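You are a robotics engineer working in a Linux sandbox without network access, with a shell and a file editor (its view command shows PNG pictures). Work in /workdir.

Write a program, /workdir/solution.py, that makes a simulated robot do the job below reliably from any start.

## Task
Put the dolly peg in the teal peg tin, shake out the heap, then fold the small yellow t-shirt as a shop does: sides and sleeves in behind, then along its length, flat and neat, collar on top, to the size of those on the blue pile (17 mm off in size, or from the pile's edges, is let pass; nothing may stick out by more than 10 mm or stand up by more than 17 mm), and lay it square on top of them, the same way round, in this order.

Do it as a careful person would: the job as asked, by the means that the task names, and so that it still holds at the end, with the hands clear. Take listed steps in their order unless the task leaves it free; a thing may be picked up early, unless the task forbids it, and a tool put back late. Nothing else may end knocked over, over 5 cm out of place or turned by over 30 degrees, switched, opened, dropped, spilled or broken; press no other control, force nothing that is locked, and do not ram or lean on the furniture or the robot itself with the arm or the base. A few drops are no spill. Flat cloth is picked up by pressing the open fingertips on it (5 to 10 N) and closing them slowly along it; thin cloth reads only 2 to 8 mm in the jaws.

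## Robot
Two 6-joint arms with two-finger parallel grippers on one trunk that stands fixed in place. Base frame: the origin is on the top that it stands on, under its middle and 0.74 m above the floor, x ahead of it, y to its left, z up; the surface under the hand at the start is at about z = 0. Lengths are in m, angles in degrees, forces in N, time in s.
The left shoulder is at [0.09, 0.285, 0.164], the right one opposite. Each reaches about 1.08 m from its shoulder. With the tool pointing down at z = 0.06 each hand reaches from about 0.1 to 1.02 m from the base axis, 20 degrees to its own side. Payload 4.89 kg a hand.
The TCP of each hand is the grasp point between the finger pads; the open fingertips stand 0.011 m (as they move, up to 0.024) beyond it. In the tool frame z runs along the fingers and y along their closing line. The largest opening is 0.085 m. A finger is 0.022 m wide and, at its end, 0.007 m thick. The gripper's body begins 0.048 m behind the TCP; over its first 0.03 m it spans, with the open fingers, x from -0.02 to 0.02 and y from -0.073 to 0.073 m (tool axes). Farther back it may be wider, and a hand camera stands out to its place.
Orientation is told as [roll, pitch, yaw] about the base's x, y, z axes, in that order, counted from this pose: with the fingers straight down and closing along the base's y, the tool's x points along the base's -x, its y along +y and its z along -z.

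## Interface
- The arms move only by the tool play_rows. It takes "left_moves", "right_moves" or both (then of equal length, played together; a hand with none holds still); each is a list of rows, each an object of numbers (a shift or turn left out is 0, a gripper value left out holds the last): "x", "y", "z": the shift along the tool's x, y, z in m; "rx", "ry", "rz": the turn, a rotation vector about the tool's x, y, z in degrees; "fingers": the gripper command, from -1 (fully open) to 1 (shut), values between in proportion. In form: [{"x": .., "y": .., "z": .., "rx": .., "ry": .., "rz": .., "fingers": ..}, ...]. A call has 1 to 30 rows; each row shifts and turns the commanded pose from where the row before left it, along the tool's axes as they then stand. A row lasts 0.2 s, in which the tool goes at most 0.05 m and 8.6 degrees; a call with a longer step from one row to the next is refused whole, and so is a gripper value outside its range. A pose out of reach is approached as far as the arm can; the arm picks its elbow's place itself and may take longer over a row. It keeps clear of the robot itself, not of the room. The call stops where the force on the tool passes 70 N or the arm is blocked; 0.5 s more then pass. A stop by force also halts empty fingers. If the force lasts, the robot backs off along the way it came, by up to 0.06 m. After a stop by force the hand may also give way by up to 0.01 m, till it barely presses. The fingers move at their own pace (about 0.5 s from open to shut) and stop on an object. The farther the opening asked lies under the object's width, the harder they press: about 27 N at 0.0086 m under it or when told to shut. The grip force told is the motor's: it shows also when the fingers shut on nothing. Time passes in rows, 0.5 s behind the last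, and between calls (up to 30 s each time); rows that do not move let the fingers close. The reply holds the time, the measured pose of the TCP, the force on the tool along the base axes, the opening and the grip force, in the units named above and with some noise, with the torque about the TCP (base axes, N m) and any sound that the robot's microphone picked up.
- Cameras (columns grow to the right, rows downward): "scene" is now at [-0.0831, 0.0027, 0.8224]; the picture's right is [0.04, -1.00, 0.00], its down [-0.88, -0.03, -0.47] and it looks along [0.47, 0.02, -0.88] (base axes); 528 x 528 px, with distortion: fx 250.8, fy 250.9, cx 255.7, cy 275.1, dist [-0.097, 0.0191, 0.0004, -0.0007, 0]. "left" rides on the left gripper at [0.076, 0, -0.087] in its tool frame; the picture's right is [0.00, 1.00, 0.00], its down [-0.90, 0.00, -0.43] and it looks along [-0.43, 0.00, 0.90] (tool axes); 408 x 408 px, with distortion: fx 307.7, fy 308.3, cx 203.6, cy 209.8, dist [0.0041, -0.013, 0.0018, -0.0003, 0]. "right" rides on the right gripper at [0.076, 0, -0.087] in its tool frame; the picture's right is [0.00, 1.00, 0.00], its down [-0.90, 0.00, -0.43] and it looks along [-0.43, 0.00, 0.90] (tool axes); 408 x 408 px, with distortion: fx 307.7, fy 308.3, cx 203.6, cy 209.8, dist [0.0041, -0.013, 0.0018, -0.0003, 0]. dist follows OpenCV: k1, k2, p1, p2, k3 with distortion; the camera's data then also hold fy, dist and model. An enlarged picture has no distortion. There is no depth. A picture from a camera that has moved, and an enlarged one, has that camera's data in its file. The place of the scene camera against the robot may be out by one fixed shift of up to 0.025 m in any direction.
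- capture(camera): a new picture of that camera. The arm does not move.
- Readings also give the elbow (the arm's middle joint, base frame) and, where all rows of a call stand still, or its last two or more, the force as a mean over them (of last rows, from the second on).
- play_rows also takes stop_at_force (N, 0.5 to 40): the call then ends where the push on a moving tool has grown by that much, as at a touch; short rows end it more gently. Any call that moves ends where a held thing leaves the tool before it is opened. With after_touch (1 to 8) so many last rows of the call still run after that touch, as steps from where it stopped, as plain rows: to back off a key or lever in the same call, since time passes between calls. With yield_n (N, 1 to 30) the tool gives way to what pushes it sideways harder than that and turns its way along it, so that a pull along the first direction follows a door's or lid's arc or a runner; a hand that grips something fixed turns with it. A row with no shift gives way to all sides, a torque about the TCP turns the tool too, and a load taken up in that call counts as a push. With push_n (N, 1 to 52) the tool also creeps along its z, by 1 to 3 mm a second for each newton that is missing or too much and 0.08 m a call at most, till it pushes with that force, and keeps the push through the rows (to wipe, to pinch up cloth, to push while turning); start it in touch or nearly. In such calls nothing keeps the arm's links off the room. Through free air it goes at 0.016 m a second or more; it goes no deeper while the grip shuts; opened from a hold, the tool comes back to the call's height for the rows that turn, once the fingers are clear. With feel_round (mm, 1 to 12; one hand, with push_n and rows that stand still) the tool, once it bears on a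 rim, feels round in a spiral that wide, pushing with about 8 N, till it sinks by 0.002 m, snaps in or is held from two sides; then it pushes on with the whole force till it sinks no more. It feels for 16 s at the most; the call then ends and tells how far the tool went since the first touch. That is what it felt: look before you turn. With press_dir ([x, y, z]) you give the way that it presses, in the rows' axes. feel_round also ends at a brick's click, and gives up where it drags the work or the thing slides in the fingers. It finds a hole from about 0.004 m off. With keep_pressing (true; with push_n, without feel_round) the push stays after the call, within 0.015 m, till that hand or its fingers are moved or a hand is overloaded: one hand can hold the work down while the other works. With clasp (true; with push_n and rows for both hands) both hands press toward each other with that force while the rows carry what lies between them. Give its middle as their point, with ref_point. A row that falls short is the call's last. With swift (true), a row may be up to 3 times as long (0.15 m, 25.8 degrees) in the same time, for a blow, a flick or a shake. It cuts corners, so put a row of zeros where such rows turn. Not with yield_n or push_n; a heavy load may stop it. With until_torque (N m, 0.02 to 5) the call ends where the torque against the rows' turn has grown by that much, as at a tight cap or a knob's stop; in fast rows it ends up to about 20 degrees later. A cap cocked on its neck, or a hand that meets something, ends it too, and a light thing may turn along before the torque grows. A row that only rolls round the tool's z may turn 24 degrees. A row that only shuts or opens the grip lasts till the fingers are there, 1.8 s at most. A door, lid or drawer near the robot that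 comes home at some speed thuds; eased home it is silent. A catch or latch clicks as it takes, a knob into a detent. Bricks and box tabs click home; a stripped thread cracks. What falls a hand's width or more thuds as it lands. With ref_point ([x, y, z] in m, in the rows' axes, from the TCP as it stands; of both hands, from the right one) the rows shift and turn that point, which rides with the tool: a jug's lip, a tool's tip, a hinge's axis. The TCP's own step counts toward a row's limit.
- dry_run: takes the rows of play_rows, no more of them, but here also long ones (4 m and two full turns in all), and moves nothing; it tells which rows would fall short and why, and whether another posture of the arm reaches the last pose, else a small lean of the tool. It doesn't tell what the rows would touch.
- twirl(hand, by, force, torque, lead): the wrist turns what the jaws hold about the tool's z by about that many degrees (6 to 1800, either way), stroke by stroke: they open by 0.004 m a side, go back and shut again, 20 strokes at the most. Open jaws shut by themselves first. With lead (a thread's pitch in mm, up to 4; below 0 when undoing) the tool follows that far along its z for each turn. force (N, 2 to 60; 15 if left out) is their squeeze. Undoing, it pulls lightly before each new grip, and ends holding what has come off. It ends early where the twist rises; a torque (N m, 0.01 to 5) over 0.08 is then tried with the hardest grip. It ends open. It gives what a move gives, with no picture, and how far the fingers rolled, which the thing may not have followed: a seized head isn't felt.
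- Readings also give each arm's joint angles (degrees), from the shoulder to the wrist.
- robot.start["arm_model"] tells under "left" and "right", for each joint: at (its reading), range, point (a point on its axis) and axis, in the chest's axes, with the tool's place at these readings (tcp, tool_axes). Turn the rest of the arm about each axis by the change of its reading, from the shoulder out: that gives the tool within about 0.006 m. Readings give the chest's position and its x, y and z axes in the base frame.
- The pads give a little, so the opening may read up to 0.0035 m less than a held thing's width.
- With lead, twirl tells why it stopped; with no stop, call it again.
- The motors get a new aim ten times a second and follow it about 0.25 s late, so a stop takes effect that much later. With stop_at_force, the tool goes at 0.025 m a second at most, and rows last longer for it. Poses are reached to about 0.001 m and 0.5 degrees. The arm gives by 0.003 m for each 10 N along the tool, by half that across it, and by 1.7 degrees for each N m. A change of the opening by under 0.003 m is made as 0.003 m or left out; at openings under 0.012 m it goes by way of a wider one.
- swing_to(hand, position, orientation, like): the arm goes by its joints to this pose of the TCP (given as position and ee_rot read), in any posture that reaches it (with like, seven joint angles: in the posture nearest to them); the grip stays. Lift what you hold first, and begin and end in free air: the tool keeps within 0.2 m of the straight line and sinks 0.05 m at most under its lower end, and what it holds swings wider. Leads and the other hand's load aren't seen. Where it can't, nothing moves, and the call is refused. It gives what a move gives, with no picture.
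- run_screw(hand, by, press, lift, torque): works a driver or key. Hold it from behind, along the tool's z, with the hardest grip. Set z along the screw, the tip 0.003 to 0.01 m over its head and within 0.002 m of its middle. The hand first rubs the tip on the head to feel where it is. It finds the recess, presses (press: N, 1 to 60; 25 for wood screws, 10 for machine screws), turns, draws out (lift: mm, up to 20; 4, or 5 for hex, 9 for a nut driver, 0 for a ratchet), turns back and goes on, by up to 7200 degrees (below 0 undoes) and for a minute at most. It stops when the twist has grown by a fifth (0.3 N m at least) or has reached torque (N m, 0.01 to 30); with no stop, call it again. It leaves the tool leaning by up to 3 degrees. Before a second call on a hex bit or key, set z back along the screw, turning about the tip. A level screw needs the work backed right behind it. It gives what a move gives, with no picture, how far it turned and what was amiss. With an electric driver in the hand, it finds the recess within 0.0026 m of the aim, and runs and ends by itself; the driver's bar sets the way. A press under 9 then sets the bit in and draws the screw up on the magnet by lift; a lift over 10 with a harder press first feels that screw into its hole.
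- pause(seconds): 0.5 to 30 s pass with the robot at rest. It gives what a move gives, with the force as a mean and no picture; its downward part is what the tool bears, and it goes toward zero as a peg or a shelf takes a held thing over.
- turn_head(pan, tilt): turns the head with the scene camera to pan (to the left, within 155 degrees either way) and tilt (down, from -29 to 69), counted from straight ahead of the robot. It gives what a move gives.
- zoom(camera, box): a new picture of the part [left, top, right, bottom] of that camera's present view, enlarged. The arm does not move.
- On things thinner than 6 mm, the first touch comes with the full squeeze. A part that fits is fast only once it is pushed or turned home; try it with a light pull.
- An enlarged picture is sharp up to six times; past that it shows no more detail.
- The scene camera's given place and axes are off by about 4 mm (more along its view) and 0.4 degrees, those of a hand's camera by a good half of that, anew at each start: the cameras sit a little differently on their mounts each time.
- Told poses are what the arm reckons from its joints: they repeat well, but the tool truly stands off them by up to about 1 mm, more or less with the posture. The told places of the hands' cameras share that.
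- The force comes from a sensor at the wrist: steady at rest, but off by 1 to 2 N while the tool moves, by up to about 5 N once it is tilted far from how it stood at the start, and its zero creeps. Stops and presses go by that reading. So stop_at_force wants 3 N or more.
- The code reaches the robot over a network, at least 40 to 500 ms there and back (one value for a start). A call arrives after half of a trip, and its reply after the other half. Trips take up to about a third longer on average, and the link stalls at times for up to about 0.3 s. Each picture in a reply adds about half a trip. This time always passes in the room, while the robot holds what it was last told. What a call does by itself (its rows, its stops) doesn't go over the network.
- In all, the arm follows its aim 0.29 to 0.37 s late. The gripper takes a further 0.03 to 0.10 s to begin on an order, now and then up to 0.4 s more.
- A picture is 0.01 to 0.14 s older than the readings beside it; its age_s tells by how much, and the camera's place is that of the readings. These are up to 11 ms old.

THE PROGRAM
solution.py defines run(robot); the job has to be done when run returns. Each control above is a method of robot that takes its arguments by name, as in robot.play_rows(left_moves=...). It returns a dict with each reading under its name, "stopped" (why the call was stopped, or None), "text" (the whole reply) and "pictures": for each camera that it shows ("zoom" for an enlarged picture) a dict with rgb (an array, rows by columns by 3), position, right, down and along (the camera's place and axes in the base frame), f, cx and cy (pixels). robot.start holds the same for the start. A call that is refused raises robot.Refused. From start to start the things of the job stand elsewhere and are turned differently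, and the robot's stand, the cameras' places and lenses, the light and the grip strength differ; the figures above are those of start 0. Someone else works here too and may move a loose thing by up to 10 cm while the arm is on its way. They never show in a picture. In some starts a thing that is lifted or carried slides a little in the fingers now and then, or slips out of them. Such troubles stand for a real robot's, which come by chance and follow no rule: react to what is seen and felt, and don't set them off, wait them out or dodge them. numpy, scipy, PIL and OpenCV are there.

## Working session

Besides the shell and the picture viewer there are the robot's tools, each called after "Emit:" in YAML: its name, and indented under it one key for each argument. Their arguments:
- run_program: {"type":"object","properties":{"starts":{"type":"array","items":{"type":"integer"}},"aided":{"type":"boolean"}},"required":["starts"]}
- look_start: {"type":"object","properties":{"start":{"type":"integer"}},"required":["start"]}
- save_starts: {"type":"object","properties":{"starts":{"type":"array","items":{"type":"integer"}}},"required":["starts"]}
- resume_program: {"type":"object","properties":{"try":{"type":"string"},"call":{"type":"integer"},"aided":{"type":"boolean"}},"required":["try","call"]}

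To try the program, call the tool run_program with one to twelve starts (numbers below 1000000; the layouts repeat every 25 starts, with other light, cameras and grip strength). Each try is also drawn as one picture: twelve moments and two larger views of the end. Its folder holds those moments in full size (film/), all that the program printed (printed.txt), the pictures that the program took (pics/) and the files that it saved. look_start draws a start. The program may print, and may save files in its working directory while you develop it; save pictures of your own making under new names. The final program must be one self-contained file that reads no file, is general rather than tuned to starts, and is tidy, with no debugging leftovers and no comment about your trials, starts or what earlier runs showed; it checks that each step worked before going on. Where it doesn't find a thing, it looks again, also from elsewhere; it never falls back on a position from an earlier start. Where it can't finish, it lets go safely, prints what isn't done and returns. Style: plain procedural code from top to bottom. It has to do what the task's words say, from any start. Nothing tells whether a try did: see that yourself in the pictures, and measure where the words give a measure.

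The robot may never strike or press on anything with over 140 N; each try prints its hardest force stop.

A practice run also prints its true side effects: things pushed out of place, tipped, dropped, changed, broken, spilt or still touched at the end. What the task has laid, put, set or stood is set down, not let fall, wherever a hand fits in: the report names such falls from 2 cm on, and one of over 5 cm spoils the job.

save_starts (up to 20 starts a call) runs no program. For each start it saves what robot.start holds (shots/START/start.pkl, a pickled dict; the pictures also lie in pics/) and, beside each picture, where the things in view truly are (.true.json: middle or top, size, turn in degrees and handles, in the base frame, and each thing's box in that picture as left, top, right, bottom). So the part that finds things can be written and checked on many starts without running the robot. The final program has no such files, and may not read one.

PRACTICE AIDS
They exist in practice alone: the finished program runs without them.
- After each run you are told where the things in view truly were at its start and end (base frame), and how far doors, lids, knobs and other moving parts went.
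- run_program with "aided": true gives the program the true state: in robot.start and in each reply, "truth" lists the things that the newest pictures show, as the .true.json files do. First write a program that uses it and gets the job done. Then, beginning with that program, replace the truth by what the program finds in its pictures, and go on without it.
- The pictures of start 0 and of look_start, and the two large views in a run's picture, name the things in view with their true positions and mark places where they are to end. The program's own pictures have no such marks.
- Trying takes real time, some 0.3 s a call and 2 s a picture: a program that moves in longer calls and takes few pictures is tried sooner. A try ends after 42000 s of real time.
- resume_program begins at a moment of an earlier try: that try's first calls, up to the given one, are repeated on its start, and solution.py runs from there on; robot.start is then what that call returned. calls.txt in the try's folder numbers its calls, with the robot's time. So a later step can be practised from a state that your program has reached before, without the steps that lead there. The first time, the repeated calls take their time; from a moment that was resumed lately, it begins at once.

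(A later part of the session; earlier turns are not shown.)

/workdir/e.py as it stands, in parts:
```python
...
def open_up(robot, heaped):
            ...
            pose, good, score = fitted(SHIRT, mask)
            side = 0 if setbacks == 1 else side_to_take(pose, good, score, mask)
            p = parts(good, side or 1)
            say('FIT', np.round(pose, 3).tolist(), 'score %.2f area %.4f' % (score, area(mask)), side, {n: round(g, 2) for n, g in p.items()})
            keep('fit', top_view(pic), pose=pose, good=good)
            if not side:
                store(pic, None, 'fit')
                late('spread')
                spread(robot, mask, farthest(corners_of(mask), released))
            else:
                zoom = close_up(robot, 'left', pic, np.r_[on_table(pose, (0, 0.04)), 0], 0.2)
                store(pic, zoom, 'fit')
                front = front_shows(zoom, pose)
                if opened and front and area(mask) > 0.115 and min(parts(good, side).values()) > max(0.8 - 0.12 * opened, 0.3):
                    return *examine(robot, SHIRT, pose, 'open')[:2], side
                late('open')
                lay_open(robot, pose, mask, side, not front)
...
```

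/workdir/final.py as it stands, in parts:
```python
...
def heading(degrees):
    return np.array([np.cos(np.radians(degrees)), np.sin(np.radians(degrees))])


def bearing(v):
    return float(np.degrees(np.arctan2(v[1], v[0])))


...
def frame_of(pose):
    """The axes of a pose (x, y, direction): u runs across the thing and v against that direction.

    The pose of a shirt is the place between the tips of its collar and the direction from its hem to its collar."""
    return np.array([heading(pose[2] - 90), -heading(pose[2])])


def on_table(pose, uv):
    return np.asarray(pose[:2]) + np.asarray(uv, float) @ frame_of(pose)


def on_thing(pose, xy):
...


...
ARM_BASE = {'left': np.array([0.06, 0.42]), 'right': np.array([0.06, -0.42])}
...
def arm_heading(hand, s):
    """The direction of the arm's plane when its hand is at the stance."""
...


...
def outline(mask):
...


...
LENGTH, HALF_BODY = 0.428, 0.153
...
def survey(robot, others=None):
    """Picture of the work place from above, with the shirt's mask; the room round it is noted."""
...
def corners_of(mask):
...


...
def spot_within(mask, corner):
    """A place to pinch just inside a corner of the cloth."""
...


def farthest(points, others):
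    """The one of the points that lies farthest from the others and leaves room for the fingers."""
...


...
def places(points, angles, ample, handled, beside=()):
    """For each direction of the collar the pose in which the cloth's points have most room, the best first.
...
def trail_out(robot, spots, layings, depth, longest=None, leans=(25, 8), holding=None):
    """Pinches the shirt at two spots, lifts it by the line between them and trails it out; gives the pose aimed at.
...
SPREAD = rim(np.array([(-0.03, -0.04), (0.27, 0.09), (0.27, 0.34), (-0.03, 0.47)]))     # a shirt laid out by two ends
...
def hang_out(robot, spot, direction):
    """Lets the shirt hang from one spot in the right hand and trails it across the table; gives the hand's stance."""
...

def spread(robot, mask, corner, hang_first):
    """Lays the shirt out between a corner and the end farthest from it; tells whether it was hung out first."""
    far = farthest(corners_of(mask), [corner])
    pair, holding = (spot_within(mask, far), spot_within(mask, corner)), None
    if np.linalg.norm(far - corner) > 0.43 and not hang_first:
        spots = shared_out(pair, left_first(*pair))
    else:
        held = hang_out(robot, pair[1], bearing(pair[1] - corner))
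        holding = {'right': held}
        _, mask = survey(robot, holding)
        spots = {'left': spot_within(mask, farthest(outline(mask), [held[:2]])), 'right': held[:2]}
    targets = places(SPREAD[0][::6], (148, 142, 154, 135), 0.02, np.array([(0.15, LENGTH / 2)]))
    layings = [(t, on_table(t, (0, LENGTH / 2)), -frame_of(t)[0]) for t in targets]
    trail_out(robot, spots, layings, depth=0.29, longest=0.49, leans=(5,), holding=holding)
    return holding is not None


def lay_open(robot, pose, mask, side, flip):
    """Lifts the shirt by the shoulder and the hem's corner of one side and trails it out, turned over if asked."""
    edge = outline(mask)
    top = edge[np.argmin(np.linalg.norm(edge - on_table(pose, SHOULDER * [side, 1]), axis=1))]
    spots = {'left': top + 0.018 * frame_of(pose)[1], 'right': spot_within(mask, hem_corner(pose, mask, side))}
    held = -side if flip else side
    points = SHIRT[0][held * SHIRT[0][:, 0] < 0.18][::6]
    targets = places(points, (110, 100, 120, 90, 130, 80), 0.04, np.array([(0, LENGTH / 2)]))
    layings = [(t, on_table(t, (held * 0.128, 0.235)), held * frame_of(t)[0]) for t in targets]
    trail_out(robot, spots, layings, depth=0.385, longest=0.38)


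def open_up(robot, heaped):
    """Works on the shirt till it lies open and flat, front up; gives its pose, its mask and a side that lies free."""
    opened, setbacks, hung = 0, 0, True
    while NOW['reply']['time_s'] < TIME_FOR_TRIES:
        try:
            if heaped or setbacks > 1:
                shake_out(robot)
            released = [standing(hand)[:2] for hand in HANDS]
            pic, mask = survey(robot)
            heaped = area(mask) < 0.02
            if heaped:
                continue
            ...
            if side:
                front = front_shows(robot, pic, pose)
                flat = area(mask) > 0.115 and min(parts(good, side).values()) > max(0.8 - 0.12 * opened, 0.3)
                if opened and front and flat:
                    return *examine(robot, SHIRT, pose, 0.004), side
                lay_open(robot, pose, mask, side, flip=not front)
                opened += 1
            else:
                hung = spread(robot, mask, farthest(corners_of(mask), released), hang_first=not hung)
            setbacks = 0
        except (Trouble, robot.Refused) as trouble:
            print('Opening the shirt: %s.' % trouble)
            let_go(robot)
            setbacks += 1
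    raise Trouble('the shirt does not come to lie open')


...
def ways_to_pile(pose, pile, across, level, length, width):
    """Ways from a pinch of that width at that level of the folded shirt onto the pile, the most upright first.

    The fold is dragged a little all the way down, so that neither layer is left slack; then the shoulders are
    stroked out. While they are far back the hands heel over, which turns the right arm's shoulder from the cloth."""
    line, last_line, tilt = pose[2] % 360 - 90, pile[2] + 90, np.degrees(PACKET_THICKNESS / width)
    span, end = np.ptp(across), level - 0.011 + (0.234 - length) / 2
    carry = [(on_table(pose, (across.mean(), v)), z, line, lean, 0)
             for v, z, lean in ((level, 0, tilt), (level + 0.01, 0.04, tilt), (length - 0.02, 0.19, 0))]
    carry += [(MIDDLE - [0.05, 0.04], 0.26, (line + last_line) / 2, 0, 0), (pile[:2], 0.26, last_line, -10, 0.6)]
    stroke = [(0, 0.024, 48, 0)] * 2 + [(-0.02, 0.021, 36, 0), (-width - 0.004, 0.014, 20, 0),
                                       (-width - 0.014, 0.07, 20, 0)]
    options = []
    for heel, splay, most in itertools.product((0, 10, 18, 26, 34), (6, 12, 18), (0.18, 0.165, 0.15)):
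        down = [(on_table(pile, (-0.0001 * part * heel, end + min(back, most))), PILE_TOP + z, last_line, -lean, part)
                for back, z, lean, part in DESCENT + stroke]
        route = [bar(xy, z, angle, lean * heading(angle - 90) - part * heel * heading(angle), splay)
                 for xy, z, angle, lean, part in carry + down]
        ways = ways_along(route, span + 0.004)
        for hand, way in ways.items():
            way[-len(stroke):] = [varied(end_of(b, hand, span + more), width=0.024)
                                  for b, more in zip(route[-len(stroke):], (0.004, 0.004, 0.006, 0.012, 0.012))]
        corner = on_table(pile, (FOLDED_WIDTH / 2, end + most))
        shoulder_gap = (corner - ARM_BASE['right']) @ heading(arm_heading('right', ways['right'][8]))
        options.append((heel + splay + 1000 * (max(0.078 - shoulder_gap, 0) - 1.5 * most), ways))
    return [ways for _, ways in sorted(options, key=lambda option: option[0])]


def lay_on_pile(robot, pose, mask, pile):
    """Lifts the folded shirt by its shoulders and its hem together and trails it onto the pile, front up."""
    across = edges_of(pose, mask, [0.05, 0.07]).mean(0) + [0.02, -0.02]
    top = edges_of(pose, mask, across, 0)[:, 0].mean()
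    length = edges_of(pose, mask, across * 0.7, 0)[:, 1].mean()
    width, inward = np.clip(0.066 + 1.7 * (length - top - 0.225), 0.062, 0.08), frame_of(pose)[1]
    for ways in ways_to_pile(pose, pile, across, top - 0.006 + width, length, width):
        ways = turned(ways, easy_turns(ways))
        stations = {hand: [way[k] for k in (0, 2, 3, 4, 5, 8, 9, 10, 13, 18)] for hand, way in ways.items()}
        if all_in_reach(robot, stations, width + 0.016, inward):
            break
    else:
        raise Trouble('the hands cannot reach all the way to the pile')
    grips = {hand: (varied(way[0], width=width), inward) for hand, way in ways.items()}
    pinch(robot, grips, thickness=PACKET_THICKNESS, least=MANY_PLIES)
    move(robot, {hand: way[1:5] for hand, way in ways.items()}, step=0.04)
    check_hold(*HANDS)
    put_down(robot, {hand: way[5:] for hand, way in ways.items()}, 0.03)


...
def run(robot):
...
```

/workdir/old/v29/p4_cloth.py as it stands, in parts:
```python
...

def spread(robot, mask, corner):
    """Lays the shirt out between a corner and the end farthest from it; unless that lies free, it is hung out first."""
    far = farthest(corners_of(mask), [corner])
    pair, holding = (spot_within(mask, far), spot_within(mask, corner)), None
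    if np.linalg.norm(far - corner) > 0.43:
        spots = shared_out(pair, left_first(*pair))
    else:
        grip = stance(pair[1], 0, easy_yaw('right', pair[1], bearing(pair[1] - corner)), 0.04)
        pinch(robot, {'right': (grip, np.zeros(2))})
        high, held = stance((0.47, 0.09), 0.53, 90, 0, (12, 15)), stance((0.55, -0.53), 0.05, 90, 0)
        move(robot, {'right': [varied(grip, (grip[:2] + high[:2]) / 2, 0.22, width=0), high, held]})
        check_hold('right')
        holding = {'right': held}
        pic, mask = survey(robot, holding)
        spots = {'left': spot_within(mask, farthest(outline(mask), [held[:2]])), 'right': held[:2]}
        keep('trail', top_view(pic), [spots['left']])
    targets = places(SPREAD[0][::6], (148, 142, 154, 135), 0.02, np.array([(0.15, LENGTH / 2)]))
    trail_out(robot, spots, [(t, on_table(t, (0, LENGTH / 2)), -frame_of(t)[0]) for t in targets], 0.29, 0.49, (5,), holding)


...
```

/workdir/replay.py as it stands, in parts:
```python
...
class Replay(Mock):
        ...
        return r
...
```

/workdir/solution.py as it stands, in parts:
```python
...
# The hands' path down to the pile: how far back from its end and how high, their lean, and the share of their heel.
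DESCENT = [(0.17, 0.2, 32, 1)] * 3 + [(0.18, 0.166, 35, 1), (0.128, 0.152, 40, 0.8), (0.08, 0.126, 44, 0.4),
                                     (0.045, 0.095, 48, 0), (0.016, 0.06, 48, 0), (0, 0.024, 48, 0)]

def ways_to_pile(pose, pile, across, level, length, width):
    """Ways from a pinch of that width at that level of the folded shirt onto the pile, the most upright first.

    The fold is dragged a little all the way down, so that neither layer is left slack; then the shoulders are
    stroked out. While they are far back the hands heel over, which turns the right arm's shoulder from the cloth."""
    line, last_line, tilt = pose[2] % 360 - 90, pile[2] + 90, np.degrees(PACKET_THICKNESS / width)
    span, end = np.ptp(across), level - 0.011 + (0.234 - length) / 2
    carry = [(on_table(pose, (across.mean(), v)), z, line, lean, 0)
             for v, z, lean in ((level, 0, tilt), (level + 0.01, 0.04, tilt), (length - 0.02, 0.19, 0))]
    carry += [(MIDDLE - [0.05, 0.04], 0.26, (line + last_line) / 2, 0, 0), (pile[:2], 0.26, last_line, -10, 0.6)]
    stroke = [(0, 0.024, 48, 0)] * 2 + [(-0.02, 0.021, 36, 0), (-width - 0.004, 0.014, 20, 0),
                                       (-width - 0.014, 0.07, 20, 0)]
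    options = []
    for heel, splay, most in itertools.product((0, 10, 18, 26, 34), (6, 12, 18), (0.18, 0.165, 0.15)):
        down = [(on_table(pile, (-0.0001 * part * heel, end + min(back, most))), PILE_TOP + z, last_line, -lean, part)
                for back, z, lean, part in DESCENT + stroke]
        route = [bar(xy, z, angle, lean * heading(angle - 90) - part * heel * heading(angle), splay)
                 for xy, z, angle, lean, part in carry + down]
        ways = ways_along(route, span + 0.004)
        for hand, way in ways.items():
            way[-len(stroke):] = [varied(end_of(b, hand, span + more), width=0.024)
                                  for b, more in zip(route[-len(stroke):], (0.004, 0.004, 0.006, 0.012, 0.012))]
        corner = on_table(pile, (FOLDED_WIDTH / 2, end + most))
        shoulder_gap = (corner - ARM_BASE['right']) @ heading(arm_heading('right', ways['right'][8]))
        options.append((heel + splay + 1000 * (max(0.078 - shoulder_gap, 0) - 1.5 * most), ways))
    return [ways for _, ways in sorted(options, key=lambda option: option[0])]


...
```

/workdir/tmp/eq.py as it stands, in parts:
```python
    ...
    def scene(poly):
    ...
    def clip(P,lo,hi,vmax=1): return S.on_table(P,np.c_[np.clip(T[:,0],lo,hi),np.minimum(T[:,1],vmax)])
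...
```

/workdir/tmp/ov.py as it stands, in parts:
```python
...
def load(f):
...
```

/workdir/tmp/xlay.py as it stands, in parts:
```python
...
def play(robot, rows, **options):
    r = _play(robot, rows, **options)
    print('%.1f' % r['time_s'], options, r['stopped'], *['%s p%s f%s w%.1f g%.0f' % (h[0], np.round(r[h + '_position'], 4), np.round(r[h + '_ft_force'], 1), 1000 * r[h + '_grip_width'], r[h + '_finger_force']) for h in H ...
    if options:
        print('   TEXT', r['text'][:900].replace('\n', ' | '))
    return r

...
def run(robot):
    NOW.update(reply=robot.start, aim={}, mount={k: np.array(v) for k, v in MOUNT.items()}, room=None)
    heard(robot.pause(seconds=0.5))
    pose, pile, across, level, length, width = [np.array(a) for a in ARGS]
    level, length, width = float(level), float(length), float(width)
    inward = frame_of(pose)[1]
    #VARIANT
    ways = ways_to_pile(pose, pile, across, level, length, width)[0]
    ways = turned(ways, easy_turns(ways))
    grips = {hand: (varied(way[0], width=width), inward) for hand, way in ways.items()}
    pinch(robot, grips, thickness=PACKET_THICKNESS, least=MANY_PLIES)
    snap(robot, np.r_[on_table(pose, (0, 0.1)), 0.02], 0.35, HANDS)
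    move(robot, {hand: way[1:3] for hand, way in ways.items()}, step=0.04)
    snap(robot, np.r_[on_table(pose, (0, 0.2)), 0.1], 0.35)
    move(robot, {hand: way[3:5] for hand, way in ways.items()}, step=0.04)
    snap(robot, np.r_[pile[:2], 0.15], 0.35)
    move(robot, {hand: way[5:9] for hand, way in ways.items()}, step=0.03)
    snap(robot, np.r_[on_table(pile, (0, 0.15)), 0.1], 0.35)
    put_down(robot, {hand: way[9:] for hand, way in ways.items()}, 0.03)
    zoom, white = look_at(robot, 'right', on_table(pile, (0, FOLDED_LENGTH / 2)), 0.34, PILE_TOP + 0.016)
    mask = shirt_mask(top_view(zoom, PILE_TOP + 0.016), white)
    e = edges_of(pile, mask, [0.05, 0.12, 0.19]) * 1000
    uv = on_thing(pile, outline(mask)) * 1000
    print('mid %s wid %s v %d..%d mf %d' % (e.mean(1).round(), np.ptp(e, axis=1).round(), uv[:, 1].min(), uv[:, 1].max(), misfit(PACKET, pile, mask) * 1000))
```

View /workdir/tmp/a.png

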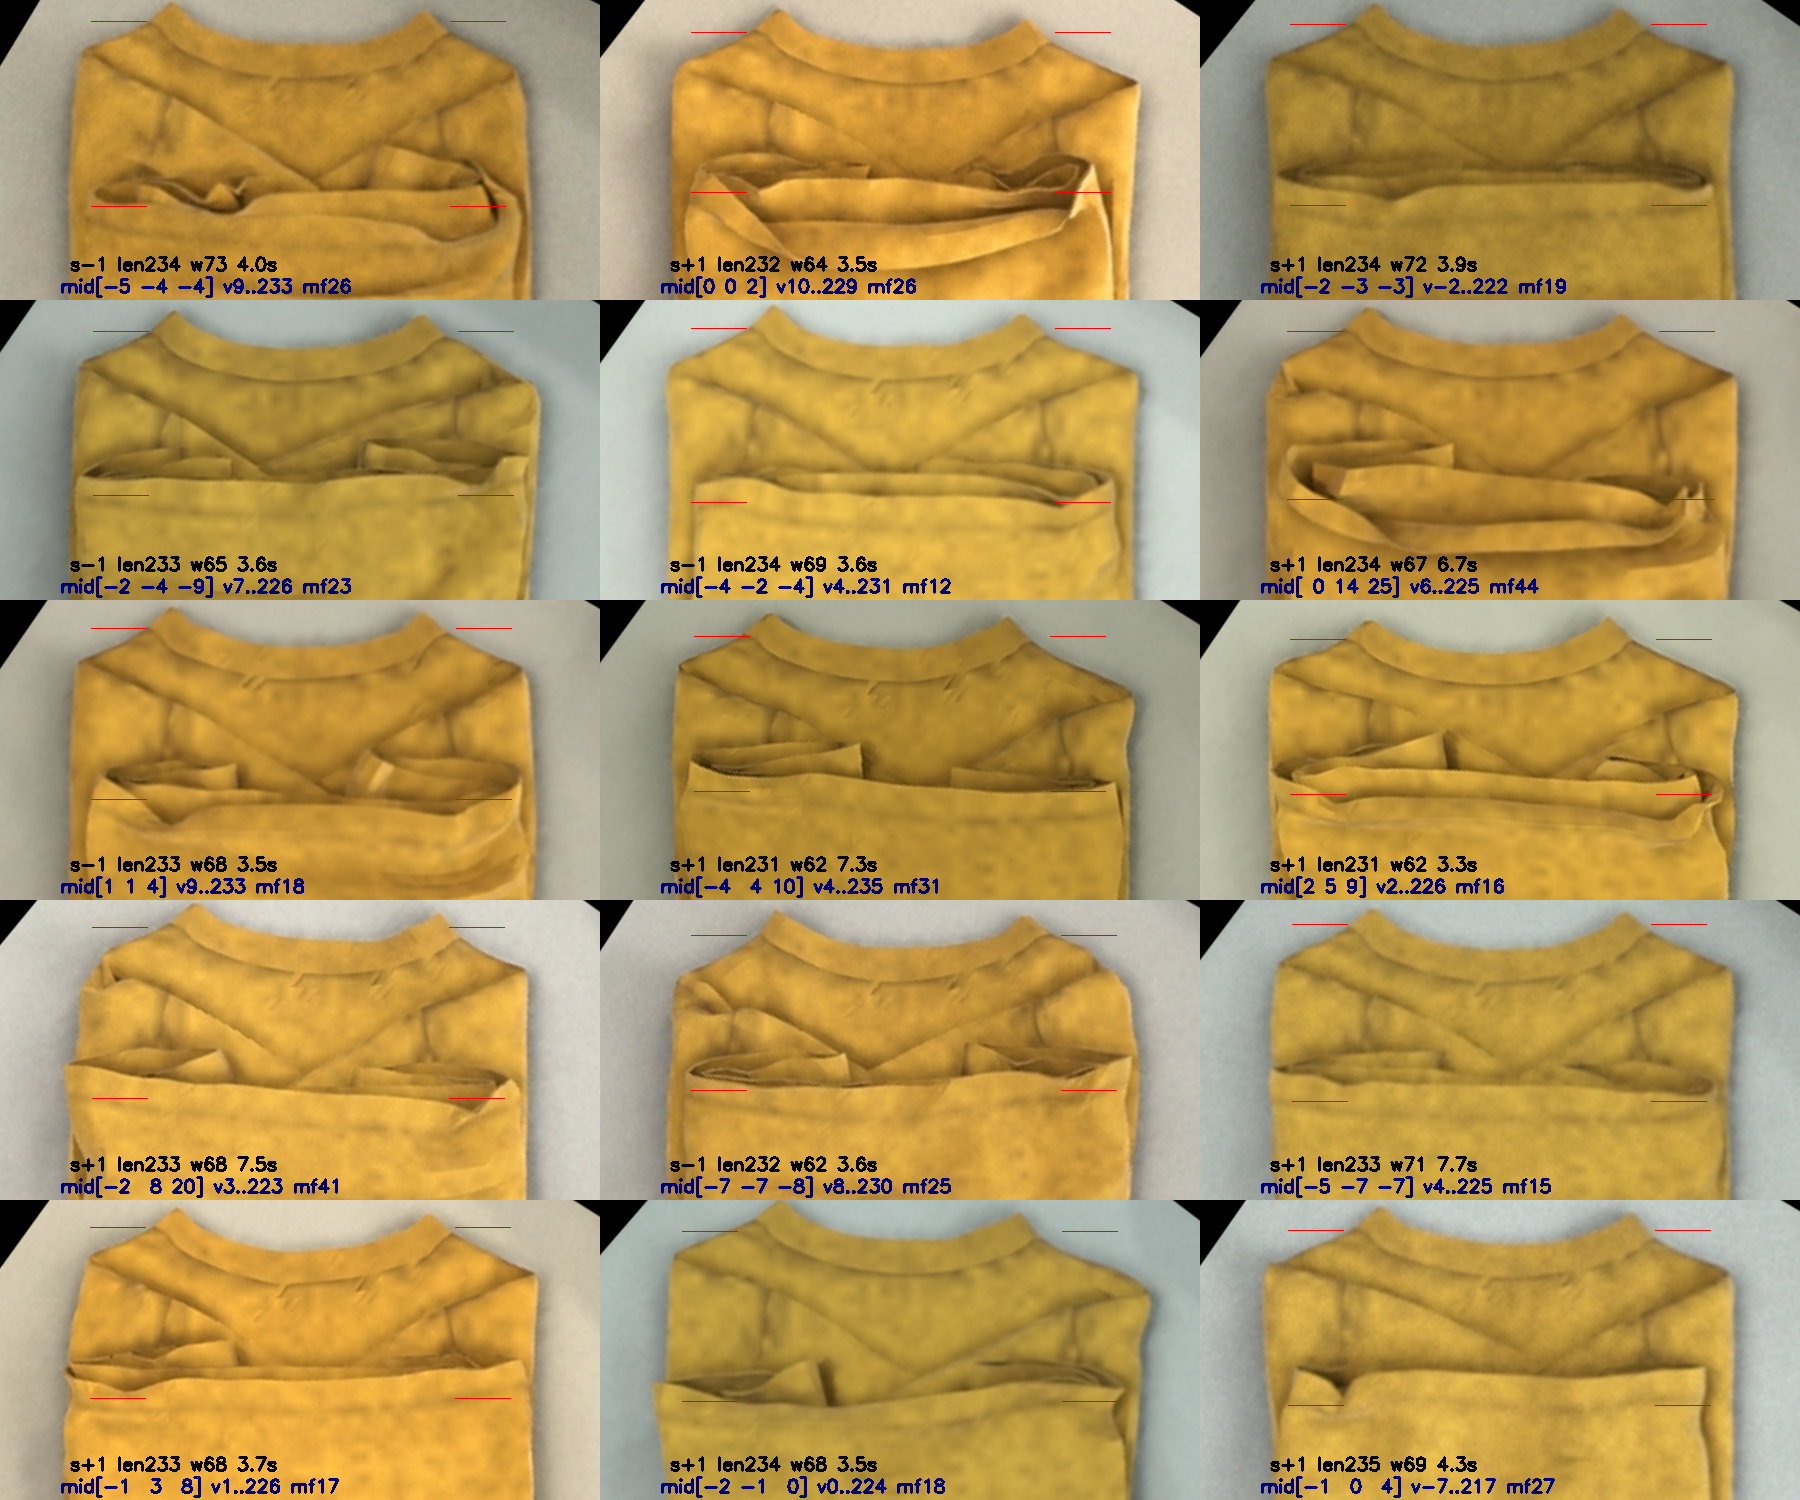

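```bash
cd /workdir && cp final.py next.py && python3 - <<'EOF'
s=open('next.py').read()
s=s.replace("span, end = np.ptp(across), level - 0.011 + (0.234 - length) / 2","span, end = np.ptp(across), level - 0.008 + (0.234 - length) / 2")
s=s.replace("np.clip(0.066 + 1.7 * (length - top - 0.225), 0.062, 0.08)","np.clip(0.073 + 1.7 * (length - top - 0.225), 0.07, 0.082)")
open('next.py','w').write(s)
EOF
diff final.py next.py; sed 's/    #VARIANT/    level, width = level + 0.007, width + 0.007/' tmp/xlay.py | grep -v "print('   TEXT'" | sed 's/    if options:$/    pass/' | grep -v "^    snap(robot, np.r_\[on_table" > tmp/x2.py && cat next.py tmp/x2.py > solution.py && python3 -c "import ast;ast.parse(open('/workdir/solution.py').read())"; grep -h -i "pinch\|grip" runs/03[0-4]_*/printed.txt runs/038_*/printed.txt | cut -c1-160 | head -30
```

```text
1283c1283
<     span, end = np.ptp(across), level - 0.011 + (0.234 - length) / 2
---
>     span, end = np.ptp(across), level - 0.008 + (0.234 - length) / 2
1310c1310
<     width, inward = np.clip(0.066 + 1.7 * (length - top - 0.225), 0.062, 0.08), frame_of(pose)[1]
---
>     width, inward = np.clip(0.073 + 1.7 * (length - top - 0.225), 0.07, 0.082), frame_of(pose)[1]
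```

Emit:
resume_program:
  try: "047_start107"
  call: 133
  aided: true

```text
start 107: the program ran to its end; ended at 408 s after 14 calls; force stops 0; side effects: none; picture: runs/050_start107/film.png
truly, at the start (base frame, m): dolly peg middle [0.014, -0.091, 0.008], turned -9.0 degrees; tin top [0.021, -0.218, 0.004], turned -89.0 degrees; small yellow t-shirt middle [0.155, 0.191, 0.033], its own corners (two of the hem, then the upper outer ends) [[0.223, 0.191, 0.001], [0.164, 0.189, 0.001], [0.121, 0.29, 0.001], [0.21, 0.113, 0.001]], the middle of its top edge [0.066, 0.197, 0.008], 19% lying open; ironing basket middle [0.51, 0.43, 0.023], turned -4.0 degrees; folded blue t-shirt middle [0.222, -0.212, 0.031], turned -86.0 degrees; folded blue t-shirt middle [0.234, -0.205, 0.01], turned -88.0 degrees
truly, at the end (base frame, m): dolly peg middle [0.023, -0.224, 0.012], turned 90.0 degrees; tin top [0.021, -0.218, 0.004], turned -89.0 degrees; small yellow t-shirt middle [0.209, -0.208, 0.055], its own corners (two of the hem, then the upper outer ends) [[0.292, -0.171, 0.05], [0.293, -0.231, 0.048], [0.222, -0.163, 0.055], [0.24, -0.245, 0.058]], the middle of its top edge [0.325, -0.197, 0.044], 27% lying open; ironing basket middle [0.51, 0.43, 0.023], turned -4.0 degrees; folded blue t-shirt middle [0.222, -0.212, 0.031], turned -86.0 degrees; folded blue t-shirt middle [0.234, -0.205, 0.01], turned -88.0 degrees; teal peg tin middle [0.021, -0.218, 0.02], turned -89.0 degrees
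382.9 {} None l p[0.3955 0.2072 0.0343] f[-0.2 -0.2  0.7] w76.0 g0 r p[0.28   0.11   0.0335] f[ 0.2  0.  -0.3] w75.3 g0
387.0 {'push_n': 7} None l p[0.4203 0.1759 0.0313] f[ 1.2 -0.7  8.2] w8.6 g36 r p[0.3063 0.0811 0.0317] f[ 2.4 -0.4  9. ] w7.4 g34
388.1 {} None l p[0.4188 0.1787 0.0333] f[-0.3 -1.8  3.2] w8.6 g35 r p[0.3026 0.0815 0.0332] f[2.2 1.4 3.5] w7.4 g33
390.4 {} None l p[0.5087 0.071  0.2131] f[-1.  -0.4 -0.4] w8.6 g35 r p[ 0.3913 -0.0257  0.2135] f[ 0.5  0.9 -1.3] w7.0 g32
393.2 {} None l p[ 0.3327 -0.1183  0.285 ] f[ 0.4 -1.  -0.7] w8.2 g34 r p[ 0.3439 -0.2698  0.2845] f[ 0.5  2.  -0.3] w7.0 g33
397.3 {} None l p[ 0.0934 -0.1284  0.2302] f[ 0.7 -2.8 -0.1] w8.2 g34 r p[ 0.1048 -0.2796  0.2292] f[0.9 3.3 1.9] w7.0 g32
400.2 {} None l p[ 0.2789 -0.1294  0.0826] f[ 0.6 -1.6  0.6] w8.2 g34 r p[ 0.2886 -0.2801  0.0818] f[0.1 1.4 1.5] w7.0 g32
403.4 {} None l p[ 0.3584 -0.1194  0.1344] f[ 0.1 -0.7 -0.5] w24.2 g0 r p[ 0.3686 -0.2778  0.1356] f[ 0.8  0.8 -0.4] w24.2 g0
407.3 {} None l p[0.421  0.48   0.2727] f[-0.3 -0.3  0.1] w84.6 g0 r p[ 0.2716 -0.2093  0.3361] f[ 0.6  0.3 -0.5] w85.0 g0
mid [-2. -2. -2.] wid [181. 181. 181.] v 1..226 mf 19
```

```bash
cd /workdir && python3 - <<'EOF'
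import cv2,numpy as np,glob
fs=[sorted(glob.glob('runs/%s_start107/pics/*_zoom.png'%r))[-1] for r in ('048','050','049')]
cv2.imwrite('tmp/a.png',np.hstack([cv2.resize(cv2.imread(f),(520,520),interpolation=cv2.INTER_CUBIC) for f in fs]))
EOF
cat tmp/spr.py | tail -30; ls -d runs/047_* | xargs -P2 -n1 sh -c 'python3 tmp/spr.py $0 2>&1 | grep -v REACH' | cut -c1-200
```

```text
from replay import *
import final as S, pickle
d=sys.argv[1]
M=Replay(d)
first=[i for i,(f,p) in enumerate(M.q) if 'left' in f][0]; M.q=M.q[first:]
S.put_peg_away=lambda r:None
out=[]; R=[]; cur={}
def hook(name,f):
    g=getattr(S,name)
    def h(*a,**k):
        r=g(*a,**k); f(r,a,k); return r
    setattr(S,name,h)
def sv(r,a,k):
    cur['pic'],cur['mask'],cur['file']=r[0],r[1],M.file
    if len(a)==1 and R and R[-1].get('after') is None and S.area(r[1])>0.02:
        pose,good,score=S.fitted(S.SHIRT,r[1]); R[-1].update(after=S.top_view(r[0]),amask=r[1],score=score,area=S.area(r[1]),side=S.side_to_take(pose,good,score,r[1]),pose=pose,good=good,file=M.file)
hook('survey',sv)
hook('shake_out',lambda r,a,k:cur.update(n=0))
def ho(r,a,k): cur['first']=(S.top_view(cur['pic']),a[1])
hook('hang_out',ho)
def to(r,a,k):
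    if k.get('depth')==0.29:
        cur['n']+=1
        R.append(dict(d=d[5:],n=cur['n'],hung=k['holding'] is not None,span=S.line_between(a[1])[2],spots=a[1],before=S.top_view(cur['pic']),first=cur.pop('first',None)))
hook('trail_out',to)
S.TIME_FOR_TRIES=9999; S.print=lambda *a:None
try: S.run(M)
except Out as e: pass
pickle.dump(R,open('tmp/spr_%s.pkl'%d[5:],'wb'))
print(d[5:],' | '.join('%d%s %.2f a%.3f s%.2f c%d%s'%(r['n'],'H' if r['hung'] else 'D',r['span'],r['area'],r['score'],S.wrapped(r['pose'][2]),' OK' if r['side'] else '') for r in R if 'area' in r))
047_start100 1H 0.38 a0.085 s0.54 c13 OK
047_start101 1H 0.37 a0.046 s0.31 c-136 | 2H 0.33 a0.069 s0.31 c2 | 3H 0.44 a0.095 s0.59 c99 OK
047_start103 1H 0.33 a0.099 s0.60 c7 OK
047_start102 1H 0.34 a0.055 s0.32 c-152 | 2H 0.28 a0.073 s0.34 c-10 | 3H 0.40 a0.053 s0.32 c123 | 4H 0.37 a0.093 s0.58 c17 OK
047_start104 1H 0.37 a0.095 s0.65 c16 OK
047_start105 1H 0.29 a0.049 s0.24 c-104 | 2H 0.37 a0.051 s0.29 c50 | 3H 0.30 a0.073 s0.29 c95 | 4H 0.36 a0.076 s0.29 c101 | 5H 0.42 a0.092 s0.65 c14 OK | 1D 0.41 a0.085 s0.41 c173 | 2H 0.43 a0.071 s0.
047_start106 1H 0.35 a0.104 s0.35 c-34 | 2D 0.42 a0.102 s0.36 c-123 | 3H 0.43 a0.085 s0.59 c11 OK | 1H 0.42 a0.086 s0.63 c99 OK
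047_start108 1H 0.35 a0.123 s0.34 c-124 | 2H 0.43 a0.087 s0.38 c-62 | 3H 0.42 a0.098 s0.58 c93 OK
047_start109 1H 0.30 a0.077 s0.27 c31 | 2H 0.42 a0.100 s0.72 c97 OK
047_start107 1H 0.35 a0.099 s0.32 c-121 | 2D 0.42 a0.100 s0.33 c-121 | 3H 0.43 a0.090 s0.62 c13 OK | 1H 0.38 a0.051 s0.25 c58 | 2H 0.27 a0.083 s0.28 c-26 | 3H 0.29 a0.079 s0.27 c1 | 4H 0.36 a0.055 s0.
047_start110 1H 0.38 a0.085 s0.46 c20 OK
047_start111 1H 0.32 a0.094 s0.32 c23 | 2D 0.42 a0.100 s0.32 c-33 | 3H 0.34 a0.101 s0.36 c-28 | 4H 0.36 a0.107 s0.65 c102 OK
```

View /workdir/tmp/a.png

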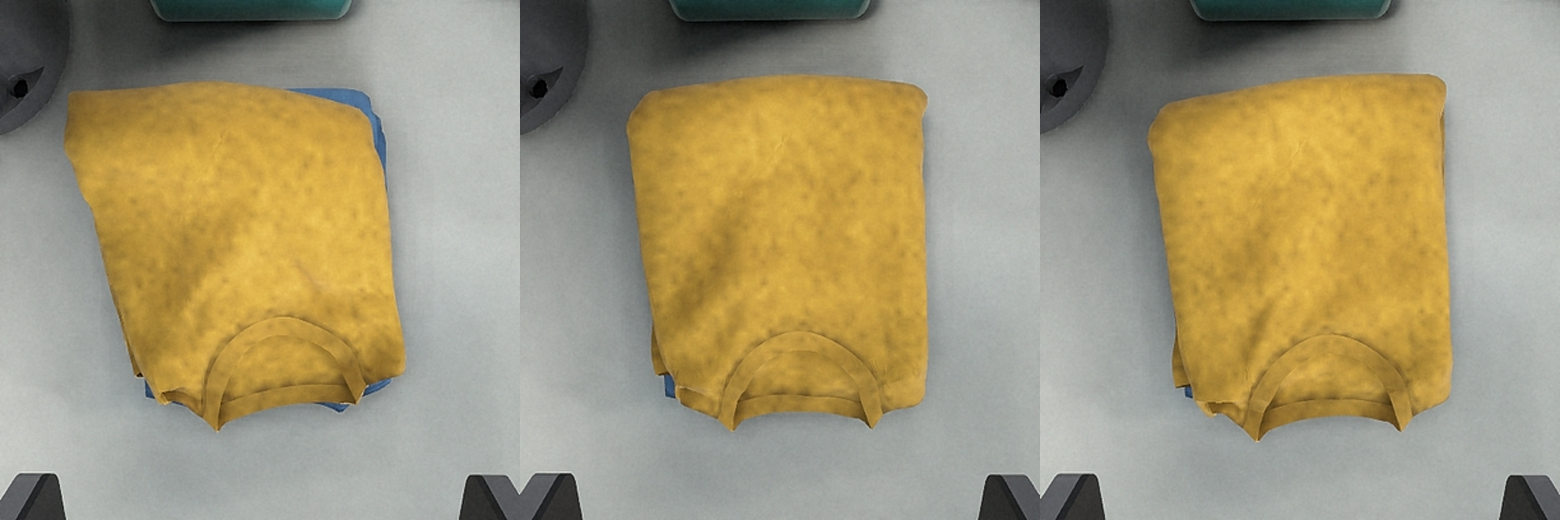

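```bash
cd /workdir && python3 - <<'EOF'
s=open('next.py').read()
old=s[s.index("def spread(robot, mask, corner, hang_first):"):s.index("def lay_open(")]
new='''def spread(robot, mask, corner):
    """Hangs the shirt out by a corner and lays it out between that corner and the end that was trailed last."""
    spot = spot_within(mask, corner)
    held = hang_out(robot, spot, bearing(spot - corner))
    _, mask = survey(robot, {'right': held})
    spots = {'left': spot_within(mask, farthest(outline(mask), [held[:2]])), 'right': held[:2]}
    targets = places(SPREAD[0][::6], (148, 142, 154, 135), 0.02, np.array([(0.15, LENGTH / 2)]))
    layings = [(t, on_table(t, (0, LENGTH / 2)), -frame_of(t)[0]) for t in targets]
    trail_out(robot, spots, layings, depth=0.29, longest=0.49, leans=(5,), holding={'right': held})


'''
s=s.replace(old,new)
for a,b in (("    opened, setbacks, hung = 0, 0, True\n","    opened, setbacks = 0, 0\n"),
            ("hung = spread(robot, mask, farthest(corners_of(mask), released), hang_first=not hung)","spread(robot, mask, farthest(corners_of(mask), released))"),
            ('''trails it onto the pile, front up."""''','''trails it onto the pile, front up.

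    The fingers open so wide that the inner ones stand on the hem, which lies farther down where the shirt is longer."""''')):
    assert s.count(a)==1,a
    s=s.replace(a,b)
open('next.py','w').write(s)
EOF
diff final.py next.py; python3 tmp/lint.py next.py
cat > tmp/nxt.py <<'EOF'
import sys; sys.path.insert(0,'/workdir')
from replay import *
import next as S
d=sys.argv[1]
M=Replay(d)
first=[i for i,(f,p) in enumerate(M.q) if 'left' in f][0]; M.q=M.q[first:]
S.put_peg_away=lambda r:None
S.TIME_FOR_TRIES=9999
try: S.run(M)
except Out as e: print(d,'OUT',e)
print(d,'left',len(M.q))
EOF
for n in 100 101 102 103 104 108 109 110; do echo runs/047_start$n; done | xargs -P2 -n1 sh -c 'python3 tmp/nxt.py $0 2>&1' | cut -c1-220
```

```text
1144,1154c1144,1149
< def spread(robot, mask, corner, hang_first):
<     """Lays the shirt out between a corner and the end farthest from it; tells whether it was hung out first."""
<     far = farthest(corners_of(mask), [corner])
<     pair, holding = (spot_within(mask, far), spot_within(mask, corner)), None
<     if np.linalg.norm(far - corner) > 0.43 and not hang_first:
<         spots = shared_out(pair, left_first(*pair))
<     else:
<         held = hang_out(robot, pair[1], bearing(pair[1] - corner))
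<         holding = {'right': held}
<         _, mask = survey(robot, holding)
<         spots = {'left': spot_within(mask, farthest(outline(mask), [held[:2]])), 'right': held[:2]}
---
> def spread(robot, mask, corner):
>     """Hangs the shirt out by a corner and lays it out between that corner and the end that was trailed last."""
>     spot = spot_within(mask, corner)
>     held = hang_out(robot, spot, bearing(spot - corner))
>     _, mask = survey(robot, {'right': held})
>     spots = {'left': spot_within(mask, farthest(outline(mask), [held[:2]])), 'right': held[:2]}
1157,1158c1152
<     trail_out(robot, spots, layings, depth=0.29, longest=0.49, leans=(5,), holding=holding)
<     return holding is not None
---
>     trail_out(robot, spots, layings, depth=0.29, longest=0.49, leans=(5,), holding={'right': held})
1175c1169
<     opened, setbacks, hung = 0, 0, True
---
>     opened, setbacks = 0, 0
1197c1191
<                 hung = spread(robot, mask, farthest(corners_of(mask), released), hang_first=not hung)
---
>                 spread(robot, mask, farthest(corners_of(mask), released))
1283c1277
<     span, end = np.ptp(across), level - 0.011 + (0.234 - length) / 2
---
>     span, end = np.ptp(across), level - 0.008 + (0.234 - length) / 2
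1306c1300,1302
<     """Lifts the folded shirt by its shoulders and its hem together and trails it onto the pile, front up."""
---
>     """Lifts the folded shirt by its shoulders and its hem together and trails it onto the pile, front up.
> 
>     The fingers open so wide that the inner ones stand on the hem, which lies farther down where the shirt is longer."""
1310c1306
<     width, inward = np.clip(0.066 + 1.7 * (length - top - 0.225), 0.062, 0.08), frame_of(pose)[1]
---
>     width, inward = np.clip(0.073 + 1.7 * (length - top - 0.225), 0.07, 0.082), frame_of(pose)[1]
unused globals {'run'}
!! 62.0 REACH right [0.845 0.097 0.311] (np.float64(0.8147544347994942), np.float64(21.87661843592426))
Done. The peg is in its tin and the shirt on the pile: it is -14 mm off in width and -5 mm in length, its edges lie -10 to +4 mm outside the pile's and it stands up by 7 mm.
runs/047_start100 left 0
Done. The peg is in its tin and the shirt on the pile: it is -1 mm off in width and -9 mm in length, its edges lie -10 to +2 mm outside the pile's and it stands up by 7 mm.
runs/047_start101 left 0
!! 62.8 REACH right [0.84  0.117 0.311] (np.float64(0.8203094435308957), np.float64(23.265373622198485))
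Done. The peg is in its tin and the shirt on the pile: it is -2 mm off in width and -10 mm in length, its edges lie -7 to +1 mm outside the pile's and it stands up by 7 mm.
runs/047_start103 left 0
Done. The peg is in its tin and the shirt on the pile: it is +1 mm off in width and -2 mm in length, its edges lie -4 to +4 mm outside the pile's and it stands up by 5 mm.
runs/047_start102 left 0
!! 62.8 REACH right [0.84  0.097 0.311] (np.float64(0.8107758746833562), np.float64(22.003205415891983))
Done. The peg is in its tin and the shirt on the pile: it is +1 mm off in width and -3 mm in length, its edges lie -5 to +3 mm outside the pile's and it stands up by 8 mm.
runs/047_start104 left 0
Done. The peg is in its tin and the shirt on the pile: it is -2 mm off in width and -8 mm in length, its edges lie -7 to +6 mm outside the pile's and it stands up by 8 mm.
runs/047_start108 left 0
!! 63.4 REACH right [0.84  0.097 0.311] (np.float64(0.8107470455299047), np.float64(22.00004846218213))
!! 107.2 REACH right [0.84  0.097 0.311] (np.float64(0.810825622281909), np.float64(22.003657173236455))
Done. The peg is in its tin and the shirt on the pile: it is +10 mm off in width and -4 mm in length, its edges lie -4 to +6 mm outside the pile's and it stands up by 7 mm.
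runs/047_start109 left 0
!! 62.8 REACH right [0.845 0.112 0.311] (np.float64(0.8218579276958872), np.float64(22.82041916256646))
Done. The peg is in its tin and the shirt on the pile: it is +3 mm off in width and -3 mm in length, its edges lie -3 to +4 mm outside the pile's and it stands up by 7 mm.
runs/047_start110 left 0
```

```bash
cd /workdir && cat > tmp/opts.py <<'EOF'
import sys,glob,pickle,json,numpy as np; sys.path.insert(0,'/workdir')
import final as A, next as B
L=[l for f in sorted(glob.glob('tmp/hem_047*.pkl')) for l in pickle.load(open(f,'rb'))]
def desc(S,args):
    pose,pile,across,level,length,width=args; ways=S.ways_to_pile(*args)[0]; F=S.frame_of(pile)
    l,r=ways['left'][8],ways['right'][8]; ul,ur=l[4:6]@F[0],r[4:6]@F[0]
    back=S.on_thing(pile,r[:2])[1]-S.on_thing(pile,ways['right'][13][:2])[1]
    corner=S.on_table(pile,(S.FOLDED_WIDTH/2,S.on_thing(pile,r[:2])[1]))
    gap=(corner-S.ARM_BASE['right'])@S.heading(S.arm_heading('right',r))
    return 'heel %3.0f splay %2.0f most %d gap %.0f'%((ul+ur)/2,(ul-ur)/2,back*1000,gap*1000)
for l in L:
    pose,pile,across,level,length,width=l['args']
    top=level+0.006-width; w=np.clip(0.073+1.7*(length-top-0.225),0.07,0.082)
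    print(np.round(pile,3),'|',desc(A,l['args']),'|',desc(B,(pose,pile,across,top-0.006+w,length,w)))
pose,_,across,level,length,width=L[0]['args']
for n in range(25):
    t=json.load(open(glob.glob('shots/%d/pics/*scene.true.json'%n)[0])); t=t if isinstance(t,list) else t.get('things',t)
    b=[x for x in t if 'blue' in json.dumps(x)]
    if n==0: print(b)
    b=max(b,key=lambda x:x['middle'][2]); a=b.get('turn',b.get('turn_deg',b.get('turned')))+90
    pile=np.r_[np.array(b['middle'][:2])+0.1135*A.heading(a),a]
    print(n,np.round(pile,3),'|',desc(A,(pose,pile,across,0.07,0.233,0.068)),'|',desc(B,(pose,pile,across,0.077,0.233,0.075)))
EOF
python3 tmp/opts.py
```

```text
[ 0.323 -0.182  2.079] | heel  19 splay  6 most 180 gap 79 | heel  19 splay  6 most 179 gap 71
[ 0.336 -0.211  6.006] | heel  19 splay  6 most 180 gap 73 | heel  28 splay  6 most 180 gap 74
[ 0.331 -0.199 -2.85 ] | heel  19 splay  6 most 180 gap 76 | heel  28 splay  6 most 180 gap 85
[ 0.338 -0.215 -1.99 ] | heel  28 splay  6 most 180 gap 84 | heel  28 splay  6 most 180 gap 77
[ 0.335 -0.246 -5.288] | heel  36 splay  6 most 180 gap 72 | heel  36 splay  6 most 180 gap 66
[ 0.339 -0.227  0.966] | heel  28 splay  6 most 180 gap 73 | heel  36 splay  6 most 179 gap 75
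[ 0.338 -0.227  1.042] | heel  28 splay  6 most 179 gap 73 | heel  36 splay  6 most 179 gap 75
[ 0.334 -0.204  1.305] | heel  19 splay  6 most 180 gap 76 | heel  28 splay  6 most 180 gap 80
[ 0.334 -0.204  1.205] | heel  19 splay  6 most 179 gap 74 | heel  28 splay  6 most 180 gap 79
[ 0.335 -0.201  3.759] | heel  19 splay  6 most 180 gap 76 | heel  28 splay  6 most 180 gap 80
[ 0.336 -0.201  3.682] | heel  19 splay  6 most 180 gap 77 | heel  28 splay  6 most 180 gap 81
[ 0.337 -0.221 -2.217] | heel  28 splay  6 most 180 gap 78 | heel  28 splay  6 most 180 gap 71
[ 0.335 -0.173  3.107] | heel  11 splay  6 most 180 gap 79 | heel  11 splay  6 most 180 gap 71
[ 0.335 -0.231  1.383] | heel  36 splay  6 most 180 gap 76 | heel  36 splay  6 most 180 gap 68
[ 0.337 -0.188  9.818] | heel  11 splay  6 most 179 gap 72 | heel  19 splay  6 most 179 gap 75
[{'name': 'folded blue t-shirt', 'centre': [0.211, -0.188, 0.031], 'size': [0.189, 0.229, 0.021], 'yaw': -87.0, 'tilt': 0, 'foot_top_z': [0.021, 0.042], 'box': [289, 279, 350, 344]}, {'name': 'folded blue t-shirt', 'centre': [0.222, -0.183, 0.01], 'size': [0.189, 0.229, 0.021], 'yaw': -90.0, 'tilt': 0, 'foot_top_z': [-0.002, 0.022], 'box': [288, 281, 298, 341]}]Traceback (most recent call last):
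  File "/workdir/tmp/opts.py", line 20, in <module>
    b=max(b,key=lambda x:x['middle'][2]); a=b.get('turn',b.get('turn_deg',b.get('turned')))+90
  File "/workdir/tmp/opts.py", line 20, in <lambda>
    b=max(b,key=lambda x:x['middle'][2]); a=b.get('turn',b.get('turn_deg',b.get('turned')))+90
                         ~^^^^^^^^^^
KeyError: 'middle'
```

```bash
cd /workdir && python3 - <<'EOF'
s=open('next.py').read()
a='''DESCENT = [(0.17, 0.2, 32, 1)] * 3 + [(0.18, 0.166, 35, 1), (0.128, 0.152, 40, 0.8), (0.08, 0.126, 44, 0.4),
                                     (0.045, 0.095, 48, 0), (0.016, 0.06, 48, 0), (0, 0.024, 48, 0)]'''
b='''DESCENT = [(0.16, 0.195, 32, 1)] * 3 + [(0.17, 0.16, 35, 1), (0.122, 0.147, 40, 0.8), (0.077, 0.122, 44, 0.4),
                                       (0.043, 0.093, 48, 0), (0.015, 0.059, 48, 0), (0, 0.024, 48, 0)]'''
assert s.count(a)==1; s=s.replace(a,b)
a="(0.18, 0.165, 0.15)"; assert s.count(a)==1; s=s.replace(a,"(0.17, 0.155, 0.14)")
open('next.py','w').write(s)
EOF
sed -i "s/x\['middle'\]\[2\]); a=.*/x['centre'][2]); a=b['yaw']+90/; s/b\['middle'\]/b['centre']/; /if n==0: print/d" tmp/opts.py; python3 tmp/opts.py | awk 'NR<=15 || /heel  36/'; cat next.py tmp/x2.py > solution.py
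```

```text
[ 0.323 -0.182  2.079] | heel  19 splay  6 most 180 gap 79 | heel  19 splay  6 most 169 gap 79
[ 0.336 -0.211  6.006] | heel  19 splay  6 most 180 gap 73 | heel  19 splay  6 most 170 gap 73
[ 0.331 -0.199 -2.85 ] | heel  19 splay  6 most 180 gap 76 | heel  19 splay  6 most 169 gap 76
[ 0.338 -0.215 -1.99 ] | heel  28 splay  6 most 180 gap 84 | heel  28 splay  6 most 170 gap 84
[ 0.335 -0.246 -5.288] | heel  36 splay  6 most 180 gap 72 | heel  36 splay  6 most 169 gap 72
[ 0.339 -0.227  0.966] | heel  28 splay  6 most 180 gap 73 | heel  28 splay  6 most 170 gap 73
[ 0.338 -0.227  1.042] | heel  28 splay  6 most 179 gap 73 | heel  28 splay  6 most 169 gap 73
[ 0.334 -0.204  1.305] | heel  19 splay  6 most 180 gap 76 | heel  19 splay  6 most 169 gap 75
[ 0.334 -0.204  1.205] | heel  19 splay  6 most 179 gap 74 | heel  19 splay  6 most 170 gap 73
[ 0.335 -0.201  3.759] | heel  19 splay  6 most 180 gap 76 | heel  19 splay  6 most 169 gap 76
[ 0.336 -0.201  3.682] | heel  19 splay  6 most 180 gap 77 | heel  19 splay  6 most 170 gap 77
[ 0.337 -0.221 -2.217] | heel  28 splay  6 most 180 gap 78 | heel  28 splay  6 most 169 gap 78
[ 0.335 -0.173  3.107] | heel  11 splay  6 most 180 gap 79 | heel  11 splay  6 most 170 gap 79
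[ 0.335 -0.231  1.383] | heel  36 splay  6 most 180 gap 76 | heel  36 splay  6 most 170 gap 76
[ 0.337 -0.188  9.818] | heel  11 splay  6 most 179 gap 72 | heel  11 splay  6 most 169 gap 72
Traceback (most recent call last):
  File "/workdir/tmp/opts.py", line 19, in <module>
    b=max(b,key=lambda x:x['centre'][2]); a=b['yaw']+90
ValueError: max() iterable argument is empty
```

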